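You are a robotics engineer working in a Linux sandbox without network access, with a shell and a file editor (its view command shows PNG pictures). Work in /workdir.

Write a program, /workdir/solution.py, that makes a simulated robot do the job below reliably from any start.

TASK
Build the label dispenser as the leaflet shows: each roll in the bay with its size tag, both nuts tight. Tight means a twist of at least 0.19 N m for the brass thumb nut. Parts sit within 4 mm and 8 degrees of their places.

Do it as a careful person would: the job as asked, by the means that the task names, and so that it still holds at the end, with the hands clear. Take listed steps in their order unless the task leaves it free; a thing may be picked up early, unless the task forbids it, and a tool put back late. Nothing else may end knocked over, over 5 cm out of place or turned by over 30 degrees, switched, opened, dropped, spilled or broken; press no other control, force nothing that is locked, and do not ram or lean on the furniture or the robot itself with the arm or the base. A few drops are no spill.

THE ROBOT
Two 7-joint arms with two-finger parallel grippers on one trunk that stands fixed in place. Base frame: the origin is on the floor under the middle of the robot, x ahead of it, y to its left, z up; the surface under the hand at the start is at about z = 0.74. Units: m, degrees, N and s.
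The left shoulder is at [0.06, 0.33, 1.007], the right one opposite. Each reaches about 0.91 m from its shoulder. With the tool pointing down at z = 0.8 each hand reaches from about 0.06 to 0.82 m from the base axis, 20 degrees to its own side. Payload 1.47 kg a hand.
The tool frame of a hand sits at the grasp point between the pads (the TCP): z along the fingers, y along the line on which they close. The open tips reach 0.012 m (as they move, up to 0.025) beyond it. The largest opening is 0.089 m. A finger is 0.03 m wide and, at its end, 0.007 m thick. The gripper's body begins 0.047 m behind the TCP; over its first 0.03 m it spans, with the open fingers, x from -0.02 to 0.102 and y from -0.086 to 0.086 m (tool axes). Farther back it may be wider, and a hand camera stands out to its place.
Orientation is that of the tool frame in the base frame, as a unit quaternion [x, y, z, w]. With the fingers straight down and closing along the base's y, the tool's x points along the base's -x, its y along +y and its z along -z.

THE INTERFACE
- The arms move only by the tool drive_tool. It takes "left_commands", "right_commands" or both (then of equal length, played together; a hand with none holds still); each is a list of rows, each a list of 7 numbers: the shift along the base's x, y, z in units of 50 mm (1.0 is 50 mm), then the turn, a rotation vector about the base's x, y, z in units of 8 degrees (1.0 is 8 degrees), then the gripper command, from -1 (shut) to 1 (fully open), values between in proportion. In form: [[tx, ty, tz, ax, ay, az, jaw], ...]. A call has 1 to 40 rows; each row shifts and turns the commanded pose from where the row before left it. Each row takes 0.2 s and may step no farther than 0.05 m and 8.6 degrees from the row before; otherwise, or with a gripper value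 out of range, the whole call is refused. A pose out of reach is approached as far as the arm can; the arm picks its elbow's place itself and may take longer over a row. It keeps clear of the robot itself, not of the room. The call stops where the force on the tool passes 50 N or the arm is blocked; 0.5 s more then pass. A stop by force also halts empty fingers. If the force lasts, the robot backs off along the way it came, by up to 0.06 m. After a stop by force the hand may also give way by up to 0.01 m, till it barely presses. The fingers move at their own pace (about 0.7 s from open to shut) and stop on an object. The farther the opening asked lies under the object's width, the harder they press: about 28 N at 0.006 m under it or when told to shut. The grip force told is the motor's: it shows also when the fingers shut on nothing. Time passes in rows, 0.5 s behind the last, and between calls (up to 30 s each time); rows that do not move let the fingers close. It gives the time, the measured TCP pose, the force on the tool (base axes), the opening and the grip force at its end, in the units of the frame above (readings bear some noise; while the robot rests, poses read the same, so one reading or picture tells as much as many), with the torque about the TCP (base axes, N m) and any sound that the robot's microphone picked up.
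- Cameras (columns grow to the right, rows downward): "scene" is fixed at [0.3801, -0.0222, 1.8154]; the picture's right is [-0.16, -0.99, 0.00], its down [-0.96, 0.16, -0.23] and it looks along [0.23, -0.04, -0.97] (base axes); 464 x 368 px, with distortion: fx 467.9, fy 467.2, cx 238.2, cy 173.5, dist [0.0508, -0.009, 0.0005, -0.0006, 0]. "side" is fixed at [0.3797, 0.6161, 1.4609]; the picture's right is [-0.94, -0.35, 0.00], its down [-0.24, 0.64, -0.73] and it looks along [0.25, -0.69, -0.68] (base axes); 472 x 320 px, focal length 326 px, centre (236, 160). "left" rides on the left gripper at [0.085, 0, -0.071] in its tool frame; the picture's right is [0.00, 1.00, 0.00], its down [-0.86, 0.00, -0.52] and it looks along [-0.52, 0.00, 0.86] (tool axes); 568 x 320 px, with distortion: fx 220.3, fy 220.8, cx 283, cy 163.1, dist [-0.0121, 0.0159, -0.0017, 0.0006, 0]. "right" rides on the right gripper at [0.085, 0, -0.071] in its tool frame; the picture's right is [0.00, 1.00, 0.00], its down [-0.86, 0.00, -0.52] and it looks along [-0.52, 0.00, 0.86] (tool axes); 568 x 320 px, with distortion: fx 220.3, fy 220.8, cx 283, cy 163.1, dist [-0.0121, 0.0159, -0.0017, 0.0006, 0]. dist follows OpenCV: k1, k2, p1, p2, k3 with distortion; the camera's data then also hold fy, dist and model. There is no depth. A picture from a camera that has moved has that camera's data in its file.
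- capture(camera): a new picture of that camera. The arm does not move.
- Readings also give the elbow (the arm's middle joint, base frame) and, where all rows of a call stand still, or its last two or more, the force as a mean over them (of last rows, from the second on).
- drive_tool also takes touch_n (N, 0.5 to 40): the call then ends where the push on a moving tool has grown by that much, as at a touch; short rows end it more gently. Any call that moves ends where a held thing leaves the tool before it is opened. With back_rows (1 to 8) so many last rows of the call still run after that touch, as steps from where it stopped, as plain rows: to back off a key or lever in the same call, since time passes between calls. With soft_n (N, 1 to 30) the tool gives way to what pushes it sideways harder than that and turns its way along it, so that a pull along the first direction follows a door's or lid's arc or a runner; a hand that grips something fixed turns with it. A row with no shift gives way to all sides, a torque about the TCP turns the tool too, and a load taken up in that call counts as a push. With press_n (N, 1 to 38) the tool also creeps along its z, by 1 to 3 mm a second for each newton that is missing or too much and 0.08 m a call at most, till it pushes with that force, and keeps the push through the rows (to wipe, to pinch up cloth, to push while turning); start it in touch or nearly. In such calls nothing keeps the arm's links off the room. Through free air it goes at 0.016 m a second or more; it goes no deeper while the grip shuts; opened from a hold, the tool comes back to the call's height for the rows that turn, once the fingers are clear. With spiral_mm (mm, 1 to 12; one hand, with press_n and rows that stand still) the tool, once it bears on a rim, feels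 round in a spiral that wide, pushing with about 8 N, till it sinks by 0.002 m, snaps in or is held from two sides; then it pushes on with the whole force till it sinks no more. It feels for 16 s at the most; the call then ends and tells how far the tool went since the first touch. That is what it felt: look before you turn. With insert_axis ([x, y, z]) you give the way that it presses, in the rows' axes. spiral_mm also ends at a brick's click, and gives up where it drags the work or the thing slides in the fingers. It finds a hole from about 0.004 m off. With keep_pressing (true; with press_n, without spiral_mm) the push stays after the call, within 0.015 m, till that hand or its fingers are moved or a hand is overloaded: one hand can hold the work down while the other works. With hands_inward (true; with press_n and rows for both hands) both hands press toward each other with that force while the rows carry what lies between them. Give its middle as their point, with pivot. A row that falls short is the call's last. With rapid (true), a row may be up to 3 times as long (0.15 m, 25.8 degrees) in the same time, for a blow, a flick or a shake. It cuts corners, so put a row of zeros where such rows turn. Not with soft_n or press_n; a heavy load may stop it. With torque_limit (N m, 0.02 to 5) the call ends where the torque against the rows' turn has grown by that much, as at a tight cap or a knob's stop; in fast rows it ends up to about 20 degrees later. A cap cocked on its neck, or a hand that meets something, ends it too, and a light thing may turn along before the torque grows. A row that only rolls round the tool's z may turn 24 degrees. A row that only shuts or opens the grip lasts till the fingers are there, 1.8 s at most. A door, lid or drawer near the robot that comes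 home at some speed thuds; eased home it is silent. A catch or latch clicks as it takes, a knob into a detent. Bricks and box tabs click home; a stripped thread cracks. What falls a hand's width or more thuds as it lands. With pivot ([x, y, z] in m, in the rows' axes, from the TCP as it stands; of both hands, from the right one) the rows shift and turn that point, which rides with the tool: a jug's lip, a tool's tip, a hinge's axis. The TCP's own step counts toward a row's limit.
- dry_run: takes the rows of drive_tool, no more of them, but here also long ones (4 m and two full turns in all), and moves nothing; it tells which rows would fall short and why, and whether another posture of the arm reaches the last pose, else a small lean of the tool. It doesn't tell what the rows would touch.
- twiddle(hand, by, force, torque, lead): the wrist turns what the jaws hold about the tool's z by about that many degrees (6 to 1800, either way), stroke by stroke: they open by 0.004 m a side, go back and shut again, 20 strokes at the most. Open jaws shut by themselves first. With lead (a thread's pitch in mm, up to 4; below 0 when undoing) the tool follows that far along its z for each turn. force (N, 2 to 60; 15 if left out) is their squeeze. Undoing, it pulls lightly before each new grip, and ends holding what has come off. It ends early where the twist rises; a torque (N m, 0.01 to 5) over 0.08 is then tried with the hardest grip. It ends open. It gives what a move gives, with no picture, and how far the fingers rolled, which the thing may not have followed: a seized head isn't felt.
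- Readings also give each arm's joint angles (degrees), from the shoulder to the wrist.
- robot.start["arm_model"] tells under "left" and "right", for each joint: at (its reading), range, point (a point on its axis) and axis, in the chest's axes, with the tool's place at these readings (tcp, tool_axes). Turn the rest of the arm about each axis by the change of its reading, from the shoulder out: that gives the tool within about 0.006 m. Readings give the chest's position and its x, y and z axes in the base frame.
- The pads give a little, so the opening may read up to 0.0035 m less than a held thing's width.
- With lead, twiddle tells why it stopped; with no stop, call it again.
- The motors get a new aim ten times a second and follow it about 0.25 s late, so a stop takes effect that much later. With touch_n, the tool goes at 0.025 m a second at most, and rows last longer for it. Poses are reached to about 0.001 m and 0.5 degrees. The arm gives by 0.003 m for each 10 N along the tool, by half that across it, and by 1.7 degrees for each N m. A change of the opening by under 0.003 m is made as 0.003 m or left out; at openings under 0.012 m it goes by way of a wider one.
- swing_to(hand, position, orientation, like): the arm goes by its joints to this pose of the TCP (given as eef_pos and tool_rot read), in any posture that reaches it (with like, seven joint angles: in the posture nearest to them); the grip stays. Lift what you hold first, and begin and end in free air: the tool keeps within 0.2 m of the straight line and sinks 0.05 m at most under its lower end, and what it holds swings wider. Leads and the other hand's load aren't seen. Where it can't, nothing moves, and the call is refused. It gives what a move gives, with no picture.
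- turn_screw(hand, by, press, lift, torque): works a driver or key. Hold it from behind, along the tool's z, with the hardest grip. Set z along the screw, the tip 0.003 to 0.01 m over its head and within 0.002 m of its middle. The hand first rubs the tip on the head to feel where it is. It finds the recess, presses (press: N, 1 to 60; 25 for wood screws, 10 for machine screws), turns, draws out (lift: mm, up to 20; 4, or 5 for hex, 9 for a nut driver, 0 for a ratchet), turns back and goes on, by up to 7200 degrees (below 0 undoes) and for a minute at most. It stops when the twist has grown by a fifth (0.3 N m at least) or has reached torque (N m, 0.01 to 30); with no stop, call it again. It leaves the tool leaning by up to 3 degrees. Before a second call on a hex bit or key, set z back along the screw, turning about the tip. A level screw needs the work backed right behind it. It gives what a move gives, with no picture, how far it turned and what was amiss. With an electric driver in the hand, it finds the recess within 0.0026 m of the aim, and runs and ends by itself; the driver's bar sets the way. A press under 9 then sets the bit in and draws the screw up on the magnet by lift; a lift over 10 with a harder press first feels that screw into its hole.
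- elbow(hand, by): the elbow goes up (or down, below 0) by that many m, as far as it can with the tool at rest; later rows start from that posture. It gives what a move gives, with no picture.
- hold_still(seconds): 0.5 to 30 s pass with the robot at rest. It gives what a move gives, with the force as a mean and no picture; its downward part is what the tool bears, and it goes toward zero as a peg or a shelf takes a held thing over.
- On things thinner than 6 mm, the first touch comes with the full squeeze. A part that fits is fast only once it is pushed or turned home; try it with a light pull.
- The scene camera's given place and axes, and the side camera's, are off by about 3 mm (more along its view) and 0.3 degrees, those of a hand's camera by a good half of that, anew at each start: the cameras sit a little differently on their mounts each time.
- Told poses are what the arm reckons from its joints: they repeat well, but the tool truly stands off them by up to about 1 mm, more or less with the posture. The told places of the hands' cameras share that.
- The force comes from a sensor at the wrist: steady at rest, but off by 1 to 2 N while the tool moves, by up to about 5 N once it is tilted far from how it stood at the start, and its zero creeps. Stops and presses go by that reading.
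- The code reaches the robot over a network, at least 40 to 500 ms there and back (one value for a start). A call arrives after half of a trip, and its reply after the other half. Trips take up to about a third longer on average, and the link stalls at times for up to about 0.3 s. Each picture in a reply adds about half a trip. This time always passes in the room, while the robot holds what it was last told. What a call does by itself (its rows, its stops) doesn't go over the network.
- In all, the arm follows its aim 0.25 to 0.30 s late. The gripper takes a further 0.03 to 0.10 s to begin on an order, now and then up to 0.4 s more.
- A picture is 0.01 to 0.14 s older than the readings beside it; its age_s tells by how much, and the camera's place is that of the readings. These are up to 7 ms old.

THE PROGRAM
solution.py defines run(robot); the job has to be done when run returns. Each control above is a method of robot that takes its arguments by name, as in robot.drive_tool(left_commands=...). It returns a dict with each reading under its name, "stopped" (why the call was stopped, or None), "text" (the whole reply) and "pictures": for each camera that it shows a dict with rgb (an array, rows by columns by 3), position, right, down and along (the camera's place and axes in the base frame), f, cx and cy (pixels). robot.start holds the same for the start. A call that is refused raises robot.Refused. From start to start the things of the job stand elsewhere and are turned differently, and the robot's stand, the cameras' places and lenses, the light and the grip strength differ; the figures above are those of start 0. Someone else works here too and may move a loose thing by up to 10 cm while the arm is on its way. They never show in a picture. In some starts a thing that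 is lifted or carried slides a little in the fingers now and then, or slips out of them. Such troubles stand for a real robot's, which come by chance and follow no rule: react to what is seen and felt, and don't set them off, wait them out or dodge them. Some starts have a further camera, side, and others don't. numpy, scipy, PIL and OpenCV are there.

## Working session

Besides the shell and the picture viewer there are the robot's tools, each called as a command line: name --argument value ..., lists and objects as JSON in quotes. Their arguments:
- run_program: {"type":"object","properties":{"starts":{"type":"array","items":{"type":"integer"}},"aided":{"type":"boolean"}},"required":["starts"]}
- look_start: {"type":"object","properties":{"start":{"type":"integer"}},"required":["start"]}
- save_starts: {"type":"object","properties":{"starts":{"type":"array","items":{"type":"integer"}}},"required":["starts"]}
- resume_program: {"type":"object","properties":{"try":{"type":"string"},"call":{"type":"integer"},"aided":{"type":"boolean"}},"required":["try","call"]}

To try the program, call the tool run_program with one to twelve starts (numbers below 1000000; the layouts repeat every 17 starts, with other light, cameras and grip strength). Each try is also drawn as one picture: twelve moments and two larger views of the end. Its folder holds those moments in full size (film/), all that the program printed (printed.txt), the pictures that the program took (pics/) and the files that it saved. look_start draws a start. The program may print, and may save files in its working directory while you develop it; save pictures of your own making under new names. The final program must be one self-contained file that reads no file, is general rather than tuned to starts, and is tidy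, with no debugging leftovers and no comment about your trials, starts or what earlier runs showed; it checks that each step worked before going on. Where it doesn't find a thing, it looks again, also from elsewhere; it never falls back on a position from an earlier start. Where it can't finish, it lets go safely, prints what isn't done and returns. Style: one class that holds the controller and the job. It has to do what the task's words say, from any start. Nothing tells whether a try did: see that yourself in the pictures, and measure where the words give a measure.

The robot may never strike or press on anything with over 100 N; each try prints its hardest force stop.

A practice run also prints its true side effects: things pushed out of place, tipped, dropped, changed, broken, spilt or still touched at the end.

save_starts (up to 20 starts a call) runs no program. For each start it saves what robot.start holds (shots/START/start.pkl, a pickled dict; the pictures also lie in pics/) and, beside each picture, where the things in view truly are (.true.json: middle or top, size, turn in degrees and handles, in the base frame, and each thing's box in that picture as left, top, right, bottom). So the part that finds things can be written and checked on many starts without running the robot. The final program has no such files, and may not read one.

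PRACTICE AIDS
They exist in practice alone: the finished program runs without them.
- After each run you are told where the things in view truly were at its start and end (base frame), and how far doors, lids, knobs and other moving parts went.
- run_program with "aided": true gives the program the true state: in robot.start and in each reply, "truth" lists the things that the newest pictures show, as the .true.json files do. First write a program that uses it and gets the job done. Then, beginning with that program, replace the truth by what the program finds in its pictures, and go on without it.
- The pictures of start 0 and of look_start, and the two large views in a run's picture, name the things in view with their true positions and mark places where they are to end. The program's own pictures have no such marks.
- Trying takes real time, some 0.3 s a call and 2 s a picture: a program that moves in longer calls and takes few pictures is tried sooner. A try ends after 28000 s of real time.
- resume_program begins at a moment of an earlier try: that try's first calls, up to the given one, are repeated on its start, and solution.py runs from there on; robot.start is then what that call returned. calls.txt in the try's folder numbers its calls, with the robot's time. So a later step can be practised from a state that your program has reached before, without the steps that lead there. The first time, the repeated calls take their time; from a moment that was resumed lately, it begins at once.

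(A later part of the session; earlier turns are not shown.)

```bash
cd /workdir && ls && wc -l src/*.py && cat build.sh && tail -40 runs/020_start127/log.txt
```

```text
__pycache__
build.sh
col.pkl
dev.py
dropdata.py
ed.py
fit1.pkl
fit2.pkl
geo.py
lib0.py
mkresume.py
o1
o2
pfit.py
pics
runs
sheet.py
shots
sol_019.py
solution.py
src
start0
t1.py
t10.py
t11.py
t12.py
t13.py
t14.py
t2.py
t20.py
t21.py
t22.py
t23.py
t23f.py
t24.py
t25.py
t26.py
t27.py
t28.py
t29.py
t3.py
t30.py
t31.py
t32.py
t33.py
t34.py
t35.py
t36.py
t37.py
t38.py
t39.py
t4.py
t40.py
t41.py
t42.py
t43.py
t44.py
t45.py
t46.py
t47.py
t5.py
t6.py
t7.py
t8.py
t9.py
up.py
v
   207 src/a_geom.py
    54 src/b_arm.py
   186 src/c_vision.py
   179 src/d_parts.py
   233 src/e_search.py
    62 src/f_ground.py
   229 src/g_motion.py
   252 src/h_look.py
   135 src/i_plan.py
   219 src/j_act.py
   124 src/k_job.py
     4 src/x_job.py
    90 src/z_dev.py
  1974 total
#!/bin/bash
cd /workdir; if [ "$1" = final ]; then cat src/[a-y]_*.py > solution.py; else cat src/[a-z]_*.py > solution.py; fi; python -m py_compile solution.py && wc -l solution.py
c86   p30  t 200 cpu 112   INJECTED DROP cheek f0.33 [ 572.1 -151.7  882.3]
c86   p30  t 200 cpu 112   SETBACK <run_path>.Setback: injected drop | e0.94 c0.45 s0.4
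c101  p35  t 220 cpu 112 CASE 0 30 35 [ 572.1 -151.7  759.8]
c106  p37  t 227 cpu 113   locate cheek e0.67 c0.67 s1.1 [ 436.1 -301.1  775.4] axis [-0.   0.2 10. ] moved 2.8
c116  p38  t 243 cpu 113   picked w4.0 hover e0.85 c0.55 s0.4 [-0.   0.4  0. ] mm [0.  0.  0.3] deg
c120  p38  t 249 cpu 113   INJECTED DROP cheek f0.67 [ 571.9 -241.3  866.4]
c120  p38  t 249 cpu 113   SETBACK <run_path>.Setback: injected drop | e0.85 c0.55 s0.4
c134  p43  t 268 cpu 114 CASE 1 38 43 [ 571.9 -241.3  759.8]
c138  p45  t 273 cpu 114   locate divider e0.77 c0.88 s1.2 [ 586.  -301.9  775.9] axis [-0.1 -0.6 10. ] moved 5.4
c146  p46  t 287 cpu 115   picked w4.0 hover e0.95 c0.95 s0.5 [-0.   0.5  0.4] mm [ 0.4  0.4 -0.3] deg
c150  p46  t 292 cpu 115   INJECTED DROP divider f0.77 [582.2 -32.9 815.1]
c150  p46  t 292 cpu 115   SETBACK <run_path>.Setback: injected drop | e0.95 c0.95 s0.5
c166  p51  t 314 cpu 116 CASE 4 46 51 [582.2 -32.9 759.8]
c170  p53  t 320 cpu 116   locate divider e0.81 c0.95 s1.2 [ 585.3 -346.3  776.4] axis [ 0.  0. 10.] moved 1.6
c180  p54  t 333 cpu 117   picked w4.0 hover e0.93 c0.76 s0.5 [ 0.2  0.3 -0. ] mm [ 0.  -0.   0.1] deg
c184  p54  t 339 cpu 117   INJECTED DROP divider f0.40 [ 597.8 -188.7  830.2]
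c184  p54  t 339 cpu 117   SETBACK <run_path>.Setback: injected drop | e0.93 c0.76 s0.5
c199  p59  t 362 cpu 117 CASE 5 54 59 [ 597.8 -188.7  759.8]
c203  p61  t 369 cpu 118   locate XL tag e0.69 c0.78 s0.9 [435.2 227.  763.1] axis [-0.1  0.1 10. ] moved 1.8
c214  p62  t 392 cpu 119   picked w2.9 hover e0.77 c0.92 s0.6 [0.7 0.5 0.9] mm [0.  0.  1.2] deg
c218  p62  t 400 cpu 119   INJECTED DROP XL tag f0.26 [520.8  14.3 865.3]
c218  p62  t 400 cpu 119   SETBACK <run_path>.Setback: injected drop | e0.77 c0.92 s0.6
c237  p67  t 428 cpu 120 CASE 11 62 67 [520.8  14.3 759.8]
c241  p69  t 433 cpu 120   locate L tag e0.74 c0.89 s1.1 [433.9  98.3 763.6] axis [ 0.3  0.1 10. ] moved 2.0
c253  p70  t 456 cpu 121   picked w2.9 hover e0.76 c0.69 s0.6 [ 1.3 -0.  -0.1] mm [ 0.  -0.   4.3] deg
c257  p70  t 461 cpu 121   INJECTED DROP L tag f0.55 [470.9 -87.1 818. ]
c257  p70  t 461 cpu 121   SETBACK <run_path>.Setback: injected drop | e0.76 c0.69 s0.6
c273  p75  t 481 cpu 121 CASE 12 70 75 [470.9 -87.1 759.8]
c273  p75  t 481 cpu 121 Traceback (most recent call last):
  File "solution.py", line 1969, in run
    try: _dev(a)
         ~~~~^^^
  File "solution.py", line 1985, in _dev
    v=a.close_views(p); fit=a.fit_closely(p,v)
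  File "solution.py", line 1547, in close_views
    hand, views = self.nearer_hand(part.pose[:3, 3]), []
                                   ~~~~~~~~~^^^^^^^
TypeError: 'NoneType' object is not subscriptable

c273  p75  t 481 cpu 121 end wall 666
```

```bash
cd /workdir && cat src/a_geom.py src/b_arm.py src/c_vision.py
```

```text
from functools import cache
from itertools import product
from types import SimpleNamespace as Record

import cv2
import numpy as np
from scipy.spatial.transform import Rotation

MM = 1e-3
DEG = np.pi / 180
X, Y, Z = np.eye(3)

# Colours are told apart in the plane of log(red / green) and log(green / blue).
# Each paint fills a sector of it: angles in degrees, then least and greatest distance from grey.
PAINTS = {'red': (-5, 33, .36, 2), 'orange': (34, 62, .6, 2), 'wood': (50, 70, .28, .58), 'brass': (62, 81, .58, 1.3),
          'yellow': (74, 92, .7, 2), 'green': (100, 148, .3, 2), 'blue': (200, 252, .29, 2)}
WOOD_HUE, TABLE_HUE = (.2, .37), (.02, .08)
COLOURS = [*PAINTS, 'black', 'silver', 'print', 'tint', 'slate']


# ---------------------------------------------------------------- poses

def turn(axis, degrees):
    """Rotation matrix about a unit axis."""
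    return cv2.Rodrigues(np.asarray(axis, float) * degrees * DEG)[0]


def pose(position=(0, 0, 0), rotation=None):
    T = np.eye(4)
    T[:3, 3] = position
    if rotation is not None:
        T[:3, :3] = rotation
    return T


def inverse(T):
    return pose(-T[:3, :3].T @ T[:3, 3], T[:3, :3].T)


def apply(T, points):
    return np.asarray(points) @ T[:3, :3].T + T[:3, 3]


def twist(x):
    """Pose from a shift (m) and a rotation vector (rad)."""
    return pose(x[:3], cv2.Rodrigues(np.array(x[3:6], float))[0])


def nudged(T, x):
    """T shifted by x[:3] and turned about its own origin by x[3:], both in the outer frame."""
    return pose(T[:3, 3] + x[:3], cv2.Rodrigues(np.array(x[3:6], float))[0] @ T[:3, :3])


def shifted(T, shift):
    return pose(T[:3, 3] + shift, T[:3, :3])


def gap(A, B):
    """Shift and rotation vector that take pose A to pose B."""
    return np.r_[B[:3, 3] - A[:3, 3], Rotation.from_matrix(B[:3, :3] @ A[:3, :3].T).as_rotvec()]


def unit(v):
    return v / np.maximum(np.linalg.norm(v, axis=-1, keepdims=True), 1e-12)


def angle(a, b):
    return np.arccos(np.clip(unit(np.asarray(a, float)) @ unit(np.asarray(b, float)), -1, 1)) / DEG


# ---------------------------------------------------------------- solid models (given in mm)

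def prism(axis, outline, low, high):
    """Convex piece: an outline in the two other coordinates, drawn out along an axis."""
    outline = np.asarray(outline, float) * MM
    others = [i for i in range(3) if i != axis]
    ends = np.zeros((2, len(outline), 3))
    ends[:, :, others] = outline
    ends[:, :, axis] = np.array([[low], [high]]) * MM
    along = np.eye(3)[axis]
    normals = unit(np.cross(np.roll(ends[0], -1, 0) - ends[0], along))
    normals *= np.sign(((ends[0] - ends[0].mean(0)) * normals).sum(1))[:, None]
    planes = np.vstack([np.c_[normals, (normals * ends[0]).sum(1)],
                        np.r_[-along, -low * MM], np.r_[along, high * MM]])
    lines = [(a, b) for ring in ends for a, b in zip(ring, np.roll(ring, -1, 0))]
    return Record(planes=planes, lines=lines + list(zip(*ends)), ends=ends, round=None)


def box(x, y, z):
    return prism(2, [(x[0], y[0]), (x[1], y[0]), (x[1], y[1]), (x[0], y[1])], *z)


def cylinder(axis, radius, low, high, centre=(0, 0)):
    a = np.arange(20) * np.pi / 10
    piece = prism(axis, np.c_[np.cos(a), np.sin(a)] * radius + centre, low, high)
    piece.lines = []
    piece.round = Record(ends=piece.ends.mean(1), radius=radius * MM, axis=axis)
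    return piece


def circle(axis, centre, radius, step):
    """Points and tangents of a circle about a coordinate axis."""
    n = max(16, int(2 * np.pi * radius / step))
    a = (np.arange(n) + .5)[:, None] * 2 * np.pi / n
    u, v = np.delete(np.eye(3), axis, 0)
    return centre + radius * (np.cos(a) * u + np.sin(a) * v), np.cos(a) * v - np.sin(a) * u


def spaced(a, b, step):
    n = max(1, int(round(np.linalg.norm(b - a) / step)))
    return a + (b - a) * (np.arange(n)[:, None] + .5) / n


def spread_out(points, count):
    """Indices of up to count points, each as far as can be from those before it."""
    chosen, distance = [], np.linalg.norm(points - points.mean(0), axis=1) + 1
    for _ in range(min(count, len(points))):
        chosen.append(distance.argmax())
        distance = np.minimum(distance, np.linalg.norm(points - points[chosen[-1]], axis=1))
    return chosen


def depth(model, points):
    """How far points lie outside a model; below zero inside. Never more than the true distance."""
    heights = points @ model.planes[:, :3].T - model.planes[:, 3]
    return np.maximum.reduceat(heights, model.first, 1).min(1)


def solid(pieces, holes=(), step=3.):
    """A union of convex pieces, with sample points on its edges and faces.

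    holes: (axis, centre, radius) of rims that show in pictures only."""
    step *= MM
    model = Record(planes=np.vstack([p.planes for p in pieces]), step=step,
                   first=np.cumsum([0] + [len(p.planes) for p in pieces[:-1]]),
                   rounds=[p.round for p in pieces if p.round], pieces=pieces,
                   corners=np.vstack([p.ends.reshape(-1, 3) for p in pieces]))
    points, tangents, skin, normals = [], [], [], []
    for piece in pieces:
        for a, b in piece.lines:
            if np.linalg.norm(b - a) > .6 * step:
                points.append(spaced(a, b, step))
                tangents.append(np.tile(unit(b - a), (len(points[-1]), 1)))
        for end in piece.round.ends if piece.round else ():
            p, t = circle(piece.round.axis, end, piece.round.radius, step)
            points.append(p)
            tangents.append(t)
        low, high = piece.ends
        for a, b, plane in zip(low, np.roll(low, -1, 0), piece.planes):
            side = spaced(a, b, 1.5 * step)[:, None] + spaced(0 * a, high[0] - low[0], 1.5 * step)
            skin.append(side.reshape(-1, 3))
            normals.append(np.tile(plane[:3], (len(skin[-1]), 1)))
        for ring, plane in zip(piece.ends, piece.planes[-2:]):
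            ticks = [spaced(*np.array([[a], [b]]), 1.5 * step)[:, 0] for a, b in zip(ring.min(0), ring.max(0))]
            grid = np.stack(np.meshgrid(*ticks), -1).reshape(-1, 3)
            skin.append(grid[(grid @ piece.planes[:-2, :3].T < piece.planes[:-2, 3]).all(1)])
            normals.append(np.tile(plane[:3], (len(skin[-1]), 1)))
    points, tangents, skin, normals = map(np.vstack, (points, tangents, skin, normals))

    # Seams between flush pieces are no edges: exactly half of a small ring round them is inside.
    u = unit(np.cross(tangents, np.eye(3)[np.abs(tangents).argmin(1)]))
    v = np.cross(tangents, u)
    inside = sum(depth(model, points + .3 * MM * (np.cos(a) * u + np.sin(a) * v)) < 1e-9
                 for a in (np.arange(16) + .5) * np.pi / 8)
    keep = (inside != 8) & (inside < 15)
    rims = [circle(axis, np.array(centre) * MM, radius * MM, step / 2) for axis, centre, radius in holes]
    model.points = np.vstack([points[keep]] + [p for p, _ in rims])
    model.tangents = np.vstack([tangents[keep]] + [t for _, t in rims])
    bare = depth(model, skin + .3 * MM * normals) > 0
    for axis, centre, radius in holes:
        bare &= np.linalg.norm(skin - np.array(centre) * MM, axis=1) > (radius + 1) * MM
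    model.skin, model.normals = skin[bare], normals[bare]
    model.radius = np.linalg.norm(model.corners, axis=1).max()
    return model


def contour(model, eye):
    """Edge points and tangents of a model, with the sides of its cylinders as seen from eye."""
    points, tangents = [model.points], [model.tangents]
    for c in model.rounds:
        axis = np.eye(3)[c.axis]
        out = (eye - c.ends[0]) * (1 - axis)
        ratio = c.radius / max(np.linalg.norm(out), 1e-9)
        if ratio < .9:
            for sign in (-1, 1):
                rim = c.radius * (ratio * unit(out) + sign * np.sqrt(1 - ratio ** 2) * np.cross(axis, unit(out)))
                points.append(spaced(*c.ends, model.step) + rim)
                tangents.append(np.tile(axis, (len(points[-1]), 1)))
    return np.vstack(points), np.vstack(tangents)


def blocked(model, eye, points, grow=-.15 * MM):
    """Which lines of sight from eye to points pass through the model, grown by a margin."""
    rays = points - eye
    along = np.clip(-(rays @ eye) / (rays ** 2).sum(1), 0, 1)
    near = np.flatnonzero(np.linalg.norm(eye + along[:, None] * rays, axis=1) < model.radius + 2 * abs(grow))
    result = np.zeros(len(points), bool)
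    room = np.float32(model.planes[:, 3] + grow - model.planes[:, :3] @ eye)
    for first in range(0, len(near), 1000):
        some = near[first:first + 1000]
        rate = np.float32(rays[some] @ model.planes[:, :3].T)
        rate[np.abs(rate) < 1e-12] = 1e-12
        t = room / rate
        enter = np.maximum.reduceat(np.where(rate < 0, t, 0), model.first, 1)
        leave = np.minimum.reduceat(np.where(rate > 0, t, 1), model.first, 1)
        result[some] = (np.maximum(enter, 0) < np.minimum(leave, 1)).any(1)
    return result


# ---------------------------------------------------------------- arm kinematics

def make_arm(model, chest):
    """An arm's joint axes in the base frame, with the joint ranges that leave room for small moves."""
    limits = np.array(model['range']) + [8, -8]
    limits[3, 0] = 42
    return Record(at=np.array(model['at']), points=apply(chest, model['point']), limits=limits,
                  axes=unit(np.array(model['axis']) @ chest[:3, :3].T),
                  tool=chest @ pose(model['tcp'], Rotation.from_matrix(np.array(model['tool_axes']).T).as_matrix()))


def forward(arm, joints):
    """Tool poses, joint points and joint axes for rows of joint angles."""
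    T = np.tile(np.eye(4), (len(joints), 1, 1))
    points, axes = [], []
    for point, axis, change in zip(arm.points, arm.axes, (joints - arm.at).T * DEG):
        points.append(T[:, :3, :3] @ point + T[:, :3, 3])
        axes.append(T[:, :3, :3] @ axis)
        K = np.cross(np.eye(3), axis)
        step = np.tile(np.eye(4), (len(joints), 1, 1))
        step[:, :3, :3] += np.sin(change)[:, None, None] * K + (1 - np.cos(change))[:, None, None] * (K @ K)
        step[:, :3, 3] = point - step[:, :3, :3] @ point
        T = T @ step
    return T @ arm.tool, np.stack(points, 1), np.stack(axes, 1)


def postures(arm, targets, roll=None):
    """Elbow-up joint angles for tool poses, and which of the poses they reach. roll: where the last joint stands now."""
    targets = np.reshape(targets, (-1, 4, 4))
    joints = np.tile([0., 0, 0, 115, 0, 65, 0], (len(targets), 1))
    tool = forward(arm, joints[:1])[0][0]
    wrist = targets[:, :3, 3] - .2 * targets[:, :3, 2] - arm.points[0]
    ahead = tool[:3, 3] - arm.points[0]
    joints[:, 0] = (np.arctan2(wrist[:, 1], wrist[:, 0]) - np.arctan2(ahead[1], ahead[0])) / DEG * arm.axes[0, 2]
    free = [0, 1, 3, 4, 5, 6]
    for count in range(24):
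        tools, points, axes = forward(arm, joints)
        rotation = Rotation.from_matrix(targets[:, :3, :3] @ np.swapaxes(tools[:, :3, :3], 1, 2)).as_rotvec()
        if count < 2:
            joints[:, 6] += (rotation * axes[:, 6]).sum(1) / DEG
            continue
        error = np.c_[targets[:, :3, 3] - tools[:, :3, 3], .2 * rotation]
        J = np.concatenate([np.cross(axes, tools[:, None, :3, 3] - points), .2 * axes], 2)[:, free]
        step = np.linalg.solve(J @ np.swapaxes(J, 1, 2) + 1e-4 * np.eye(6), J @ error[..., None])[..., 0]
        joints[:, free] += step / np.maximum(1, np.abs(step).max(1, keepdims=True) / .4) / DEG
        joints[:, 6] = (joints[:, 6] + 180) % 360 - 180
        joints[:, :6] = np.clip(joints[:, :6], *arm.limits[:6].T)
    reached = np.linalg.norm(error, axis=1) < .5 * MM
    if roll is None:
        return joints, reached & (np.abs(joints[:, 6]) < arm.limits[6, 1])
    joints[:, 6] = (joints[:, 6] - roll + 180) % 360 - 180 + roll
    return joints, reached


# ---------------------------------------------------------------- pictures

def camera_pose(picture):
    axes = np.array([picture['right'], picture['down'], picture['along']], float).T
    return pose(picture['position'], Rotation.from_matrix(axes).as_matrix())


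def chroma(rgb):
    """Brightness and the two log colour ratios of each pixel."""
    smooth = cv2.GaussianBlur(np.asarray(rgb, np.float32), (0, 0), .7)
    logs = np.log(smooth + 8)
    return smooth.mean(2), logs[..., :2] - logs[..., 1:]


def colour_cast(picture):
    """The camera's colour cast: the one that makes both the trays' and the table's hues commonest."""
    bright, ratios = chroma(picture['rgb'])
    counts = np.histogram2d(*ratios[(bright > 50) & (bright < 235)].T, [np.arange(-.305, .8, .01)] * 2)[0]
    counts = cv2.GaussianBlur(counts, (0, 0), 2.5)
    casts = np.array(list(product(range(-12, 13), repeat=2)))
    score = -(casts ** 2).sum(1) / 60
    for hue in (WOOD_HUE, TABLE_HUE):
        score += np.log(counts[tuple((casts + np.round(np.multiply(hue, 100)).astype(int) + 30).T)] + 1)
    return casts[score.argmax()] / 100


def colour_maps(rgb, cast):
    """For each of COLOURS, how well each pixel matches it, from 0 to 255."""
    def step(value):
        return 1 / (1 + np.exp(-np.clip(value, -20, 20)))

    bright, ratios = chroma(rgb)
    ratios = ratios - np.float32(cast)
    a, b = ratios[..., 0], ratios[..., 1]
    strength, maps = np.hypot(a, b), {}
    for name, (first, last, least, most) in PAINTS.items():
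        after, before = (b * np.cos(k * DEG) - a * np.sin(k * DEG) for k in (first, last))
        within = np.minimum(np.minimum(after, -before), most - strength)
        maps[name] = step(np.minimum(within, strength - least) / .015)
        if name == 'blue':  # it fades in the shade, where it comes near the colour of the base
            maps[name] = np.maximum(step(np.minimum(within, strength - least * np.clip(.45 + bright / 150, 0, 1)) / .015),
                                    .5 * step(np.minimum(within + .03, strength - .4 * least) / .015))
    grey = np.hypot(a - .03, b - .03)
    logs = np.log(np.asarray(rgb, np.float32).mean(2) + 20)
    spread = np.sqrt(np.maximum(cv2.blur(logs * logs, (7, 7)) - cv2.blur(logs, (7, 7)) ** 2, 0))
    maps['black'] = step((45 - bright) / 5) * step((.36 - grey) / .03) * step((a + b + .24) / .03)
    maps['silver'] = (step((bright - 48) / 6) * step((.2 - grey) / .03) * step((a + .04) / .015) *
                      step((cv2.GaussianBlur(a - b, (0, 0), 1) + .045 + .1 * np.maximum(b - .08, 0)) / .008))
    maps['print'] = cv2.blur(step((spread - .11) / .025) * step((.22 - grey) / .04) * step((bright - 30) / 6), (3, 3))
    maps['tint'] = cv2.dilate(step((grey - .2) / .03) * (1 - maps['wood']), np.ones((3, 3)))
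    maps['slate'] = step((.01 - a - b) / .02) * step((a + b + .65) / .05) * step((.2 - np.abs(a - b)) / .03)
    for name in ('red', 'brass', 'yellow', 'green', 'blue'):  # blur eats into small patches
        maps[name] = cv2.dilate(maps[name], cv2.getStructuringElement(cv2.MORPH_CROSS, (3, 3)))
    return np.array([maps[name] * 255 for name in COLOURS], np.uint8)


def make_view(picture, cast=(0, 0)):
    """A picture with its lens, its told pose, its colour classes and its colour gradients."""
    rgb = np.asarray(picture['rgb'], np.float32)
    tone = cv2.transform(cv2.GaussianBlur(rgb, (0, 0), .6),
                         np.array([[.33, .34, .33], [1., -1., 0], [.5, .5, -1.]], np.float32))
    level = cv2.GaussianBlur(tone[..., 0] + 25, (0, 0), 4)[..., None]
    return Record(told=camera_pose(picture), pose=camera_pose(picture), blockers=[], weights=np.ones(3, np.float32),
                  focal=np.array([picture['f'], picture.get('fy', picture['f'])]),
                  centre=np.array([picture['cx'], picture['cy']]),
                  dist=np.asarray(picture.get('dist', np.zeros(5)), float),
                  size=np.array(rgb.shape[1::-1]), colours=colour_maps(rgb, cast),
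                  slope=[cv2.Sobel(tone, cv2.CV_32F, *d, scale=1 / 8) / level for d in ((1, 0), (0, 1))])


def dulled(view):
    """A view in which colour counts for more than brightness, for things with highlights."""
    return Record(**{**vars(view), 'weights': np.float32([.3, 1.5, 1.5])})


def project(view, points):
    """Pixels of points given in the camera's frame; far outside the picture if they are not in front."""
    z = points[..., 2]
    x, y = points[..., 0] / np.maximum(z, 1e-3), points[..., 1] / np.maximum(z, 1e-3)
    k1, k2, p1, p2, k3 = view.dist
    r2 = np.minimum(x * x + y * y, 4.)
    gain = 1 + r2 * (k1 + r2 * (k2 + r2 * k3))
    pixels = np.stack([x * gain + 2 * p1 * x * y + p2 * (r2 + 2 * x * x),
                       y * gain + p1 * (r2 + 2 * y * y) + 2 * p2 * x * y], -1) * view.focal + view.centre
    return np.where((z > .01)[..., None], np.clip(pixels, -9999, 9999), -9999)


def sight_lines(view, pixels):
    """Directions (base frame) in which pixels look."""
    lens = np.array([[view.focal[0], 0, view.centre[0]], [0, view.focal[1], view.centre[1]], [0, 0, 1]])
    flat = cv2.undistortPoints(pixels.reshape(-1, 1, 2).astype(np.float64), lens, view.dist)[:, 0]
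    return unit(np.c_[flat, np.ones(len(flat))]) @ view.pose[:3, :3].T


def in_picture(view, pixels, border=3):
    return ((pixels >= border) & (pixels <= view.size - 1 - border)).all(-1)


def sample(image, pixels):
    """Bilinear values of an image at an array of pixels."""
    flat = pixels.reshape(-1, 2).astype(np.float32)
    rows = max(1, -(-len(flat) // 4096))
    grid = np.resize(flat, (rows * min(4096, max(1, len(flat))), 2)).reshape(rows, -1, 2)
    values = cv2.remap(image, grid, None, cv2.INTER_LINEAR, borderMode=cv2.BORDER_REPLICATE)
    return values.reshape(grid.shape[0] * grid.shape[1], -1)[:len(flat)].reshape(pixels.shape[:-1] + image.shape[2:])


def in_sight(view, points, others):
    """Which points (base frame) the picture shows, given (model, pose, margin) of what may hide them."""
    seen = in_picture(view, project(view, apply(inverse(view.pose), points)))
    for model, T, grow in list(others) + view.blockers:
        back = inverse(T)
        seen[seen] = ~blocked(model, apply(back, view.pose[:3, 3]), apply(back, points[seen]), grow)
    return seen


def visible_edges(view, model, T, others=(), every=1):
    """The model's edge points and tangents (its own frame) that a view shows."""
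    eye = apply(inverse(T), view.pose[:3, 3])
    points, tangents = (a[::every] for a in contour(model, eye))
    keep = np.linalg.norm(np.cross(unit(points - eye), tangents), axis=1) > .25
    heights = points @ T[2, :3] + T[2, 3]
    if np.ptp(heights) > 28 * MM and not model.rounds:  # the foot of an upright plate may be in a holder
        keep &= heights > view.table + 15 * MM
    keep[keep] = in_sight(view, apply(T, points[keep]), [(model, T, -.15 * MM), *others])
    return points[keep], tangents[keep]


def edge_lines(view, T, points, tangents):
    """Pixels and picture normals of edge points; T (one or many) takes them into the camera's frame."""
    R, p = np.swapaxes(T[..., :3, :3], -1, -2), T[..., None, :3, 3]
    pixels = project(view, points @ R + p)
    along = unit(project(view, (points + .5 * MM * tangents) @ R + p) - pixels)
    return pixels, along[..., ::-1] * [-1, 1]


def contrast(view, pixels, normals):
    """Colour gradient along the normals."""
    return (sample(view.slope[0], pixels) * normals[..., :1] + sample(view.slope[1], pixels) * normals[..., 1:]) * view.weights


def match_edges(view, pixels, normals, reach):
    """Offset of the likeliest picture edge along each normal, and a weight for it."""
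    steps = np.arange(-np.ceil(2 * reach + 1), np.ceil(2 * reach + 1) + .1, .5)
    line = pixels[:, None] + steps[:, None] * normals[:, None]
    side = 1.2 * normals[:, None, ::-1] * [1, -1]
    profile = np.linalg.norm(sum(contrast(view, line + k * side, normals[:, None]) for k in (-1, 0, 1)) / 3, axis=2)
    left, mid, right = profile[:, :-2], profile[:, 1:-1], profile[:, 2:]
    offsets = steps[1:-1] + .25 * (left - right) / np.minimum(left - 2 * mid + right, -1e-9)
    strength = mid ** 2 / (mid ** 2 + .05 ** 2) * ((mid > left) & (mid >= right) & (mid > .012))
    best = (strength * np.exp(-.5 * (steps[1:-1] / reach) ** 2)).argmax(1)
    rows = np.arange(len(pixels))
    weight = strength[rows, best] * in_picture(view, pixels)
    return np.where(weight > 0, offsets[rows, best], 0), weight


def align(terms, transforms, spread, reaches=(2.5, 2, 1.5, 1.2, 1, .8, .7, .7)):
    """Robust Gauss-Newton fit of model edges to picture edges.

    terms: (view, points, tangents); transforms(x) gives each term's camera-from-model pose;
    spread: prior standard deviations of x about zero. Returns x, its covariance, and for
    each term the share of points that found their edge."""
    spread = np.asarray(spread, float)
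    x = np.zeros(len(spread))
    for reach in reaches:
        now = transforms(x)
        moved = [transforms(x + d) for d in np.diag(spread * 1e-3)]
        H, g, support = np.eye(len(x)), -x / spread, []
        for k, (view, points, tangents) in enumerate(terms):
            if not len(points):
                support.append(0.)
                continue
            pixels, normals = edge_lines(view, now[k], points, tangents)
            offset, weight = match_edges(view, pixels, normals, reach)
            support.append(np.mean((weight > .15) & (np.abs(offset) < 1)))
            J = np.zeros((len(points), len(x)))
            for j, other in enumerate(moved):
                if not np.array_equal(other[k], now[k]):
                    J[:, j] = ((project(view, apply(other[k], points)) - pixels) * normals).sum(1) * 1e3
            weight = weight / (1 + (offset / reach) ** 2) ** 2
            H += J.T @ (J * weight[:, None])
            g += J.T @ (offset * weight)
        x = x + np.linalg.solve(H, g) * spread
    return x, np.linalg.inv(H) * np.outer(spread, spread), support
```

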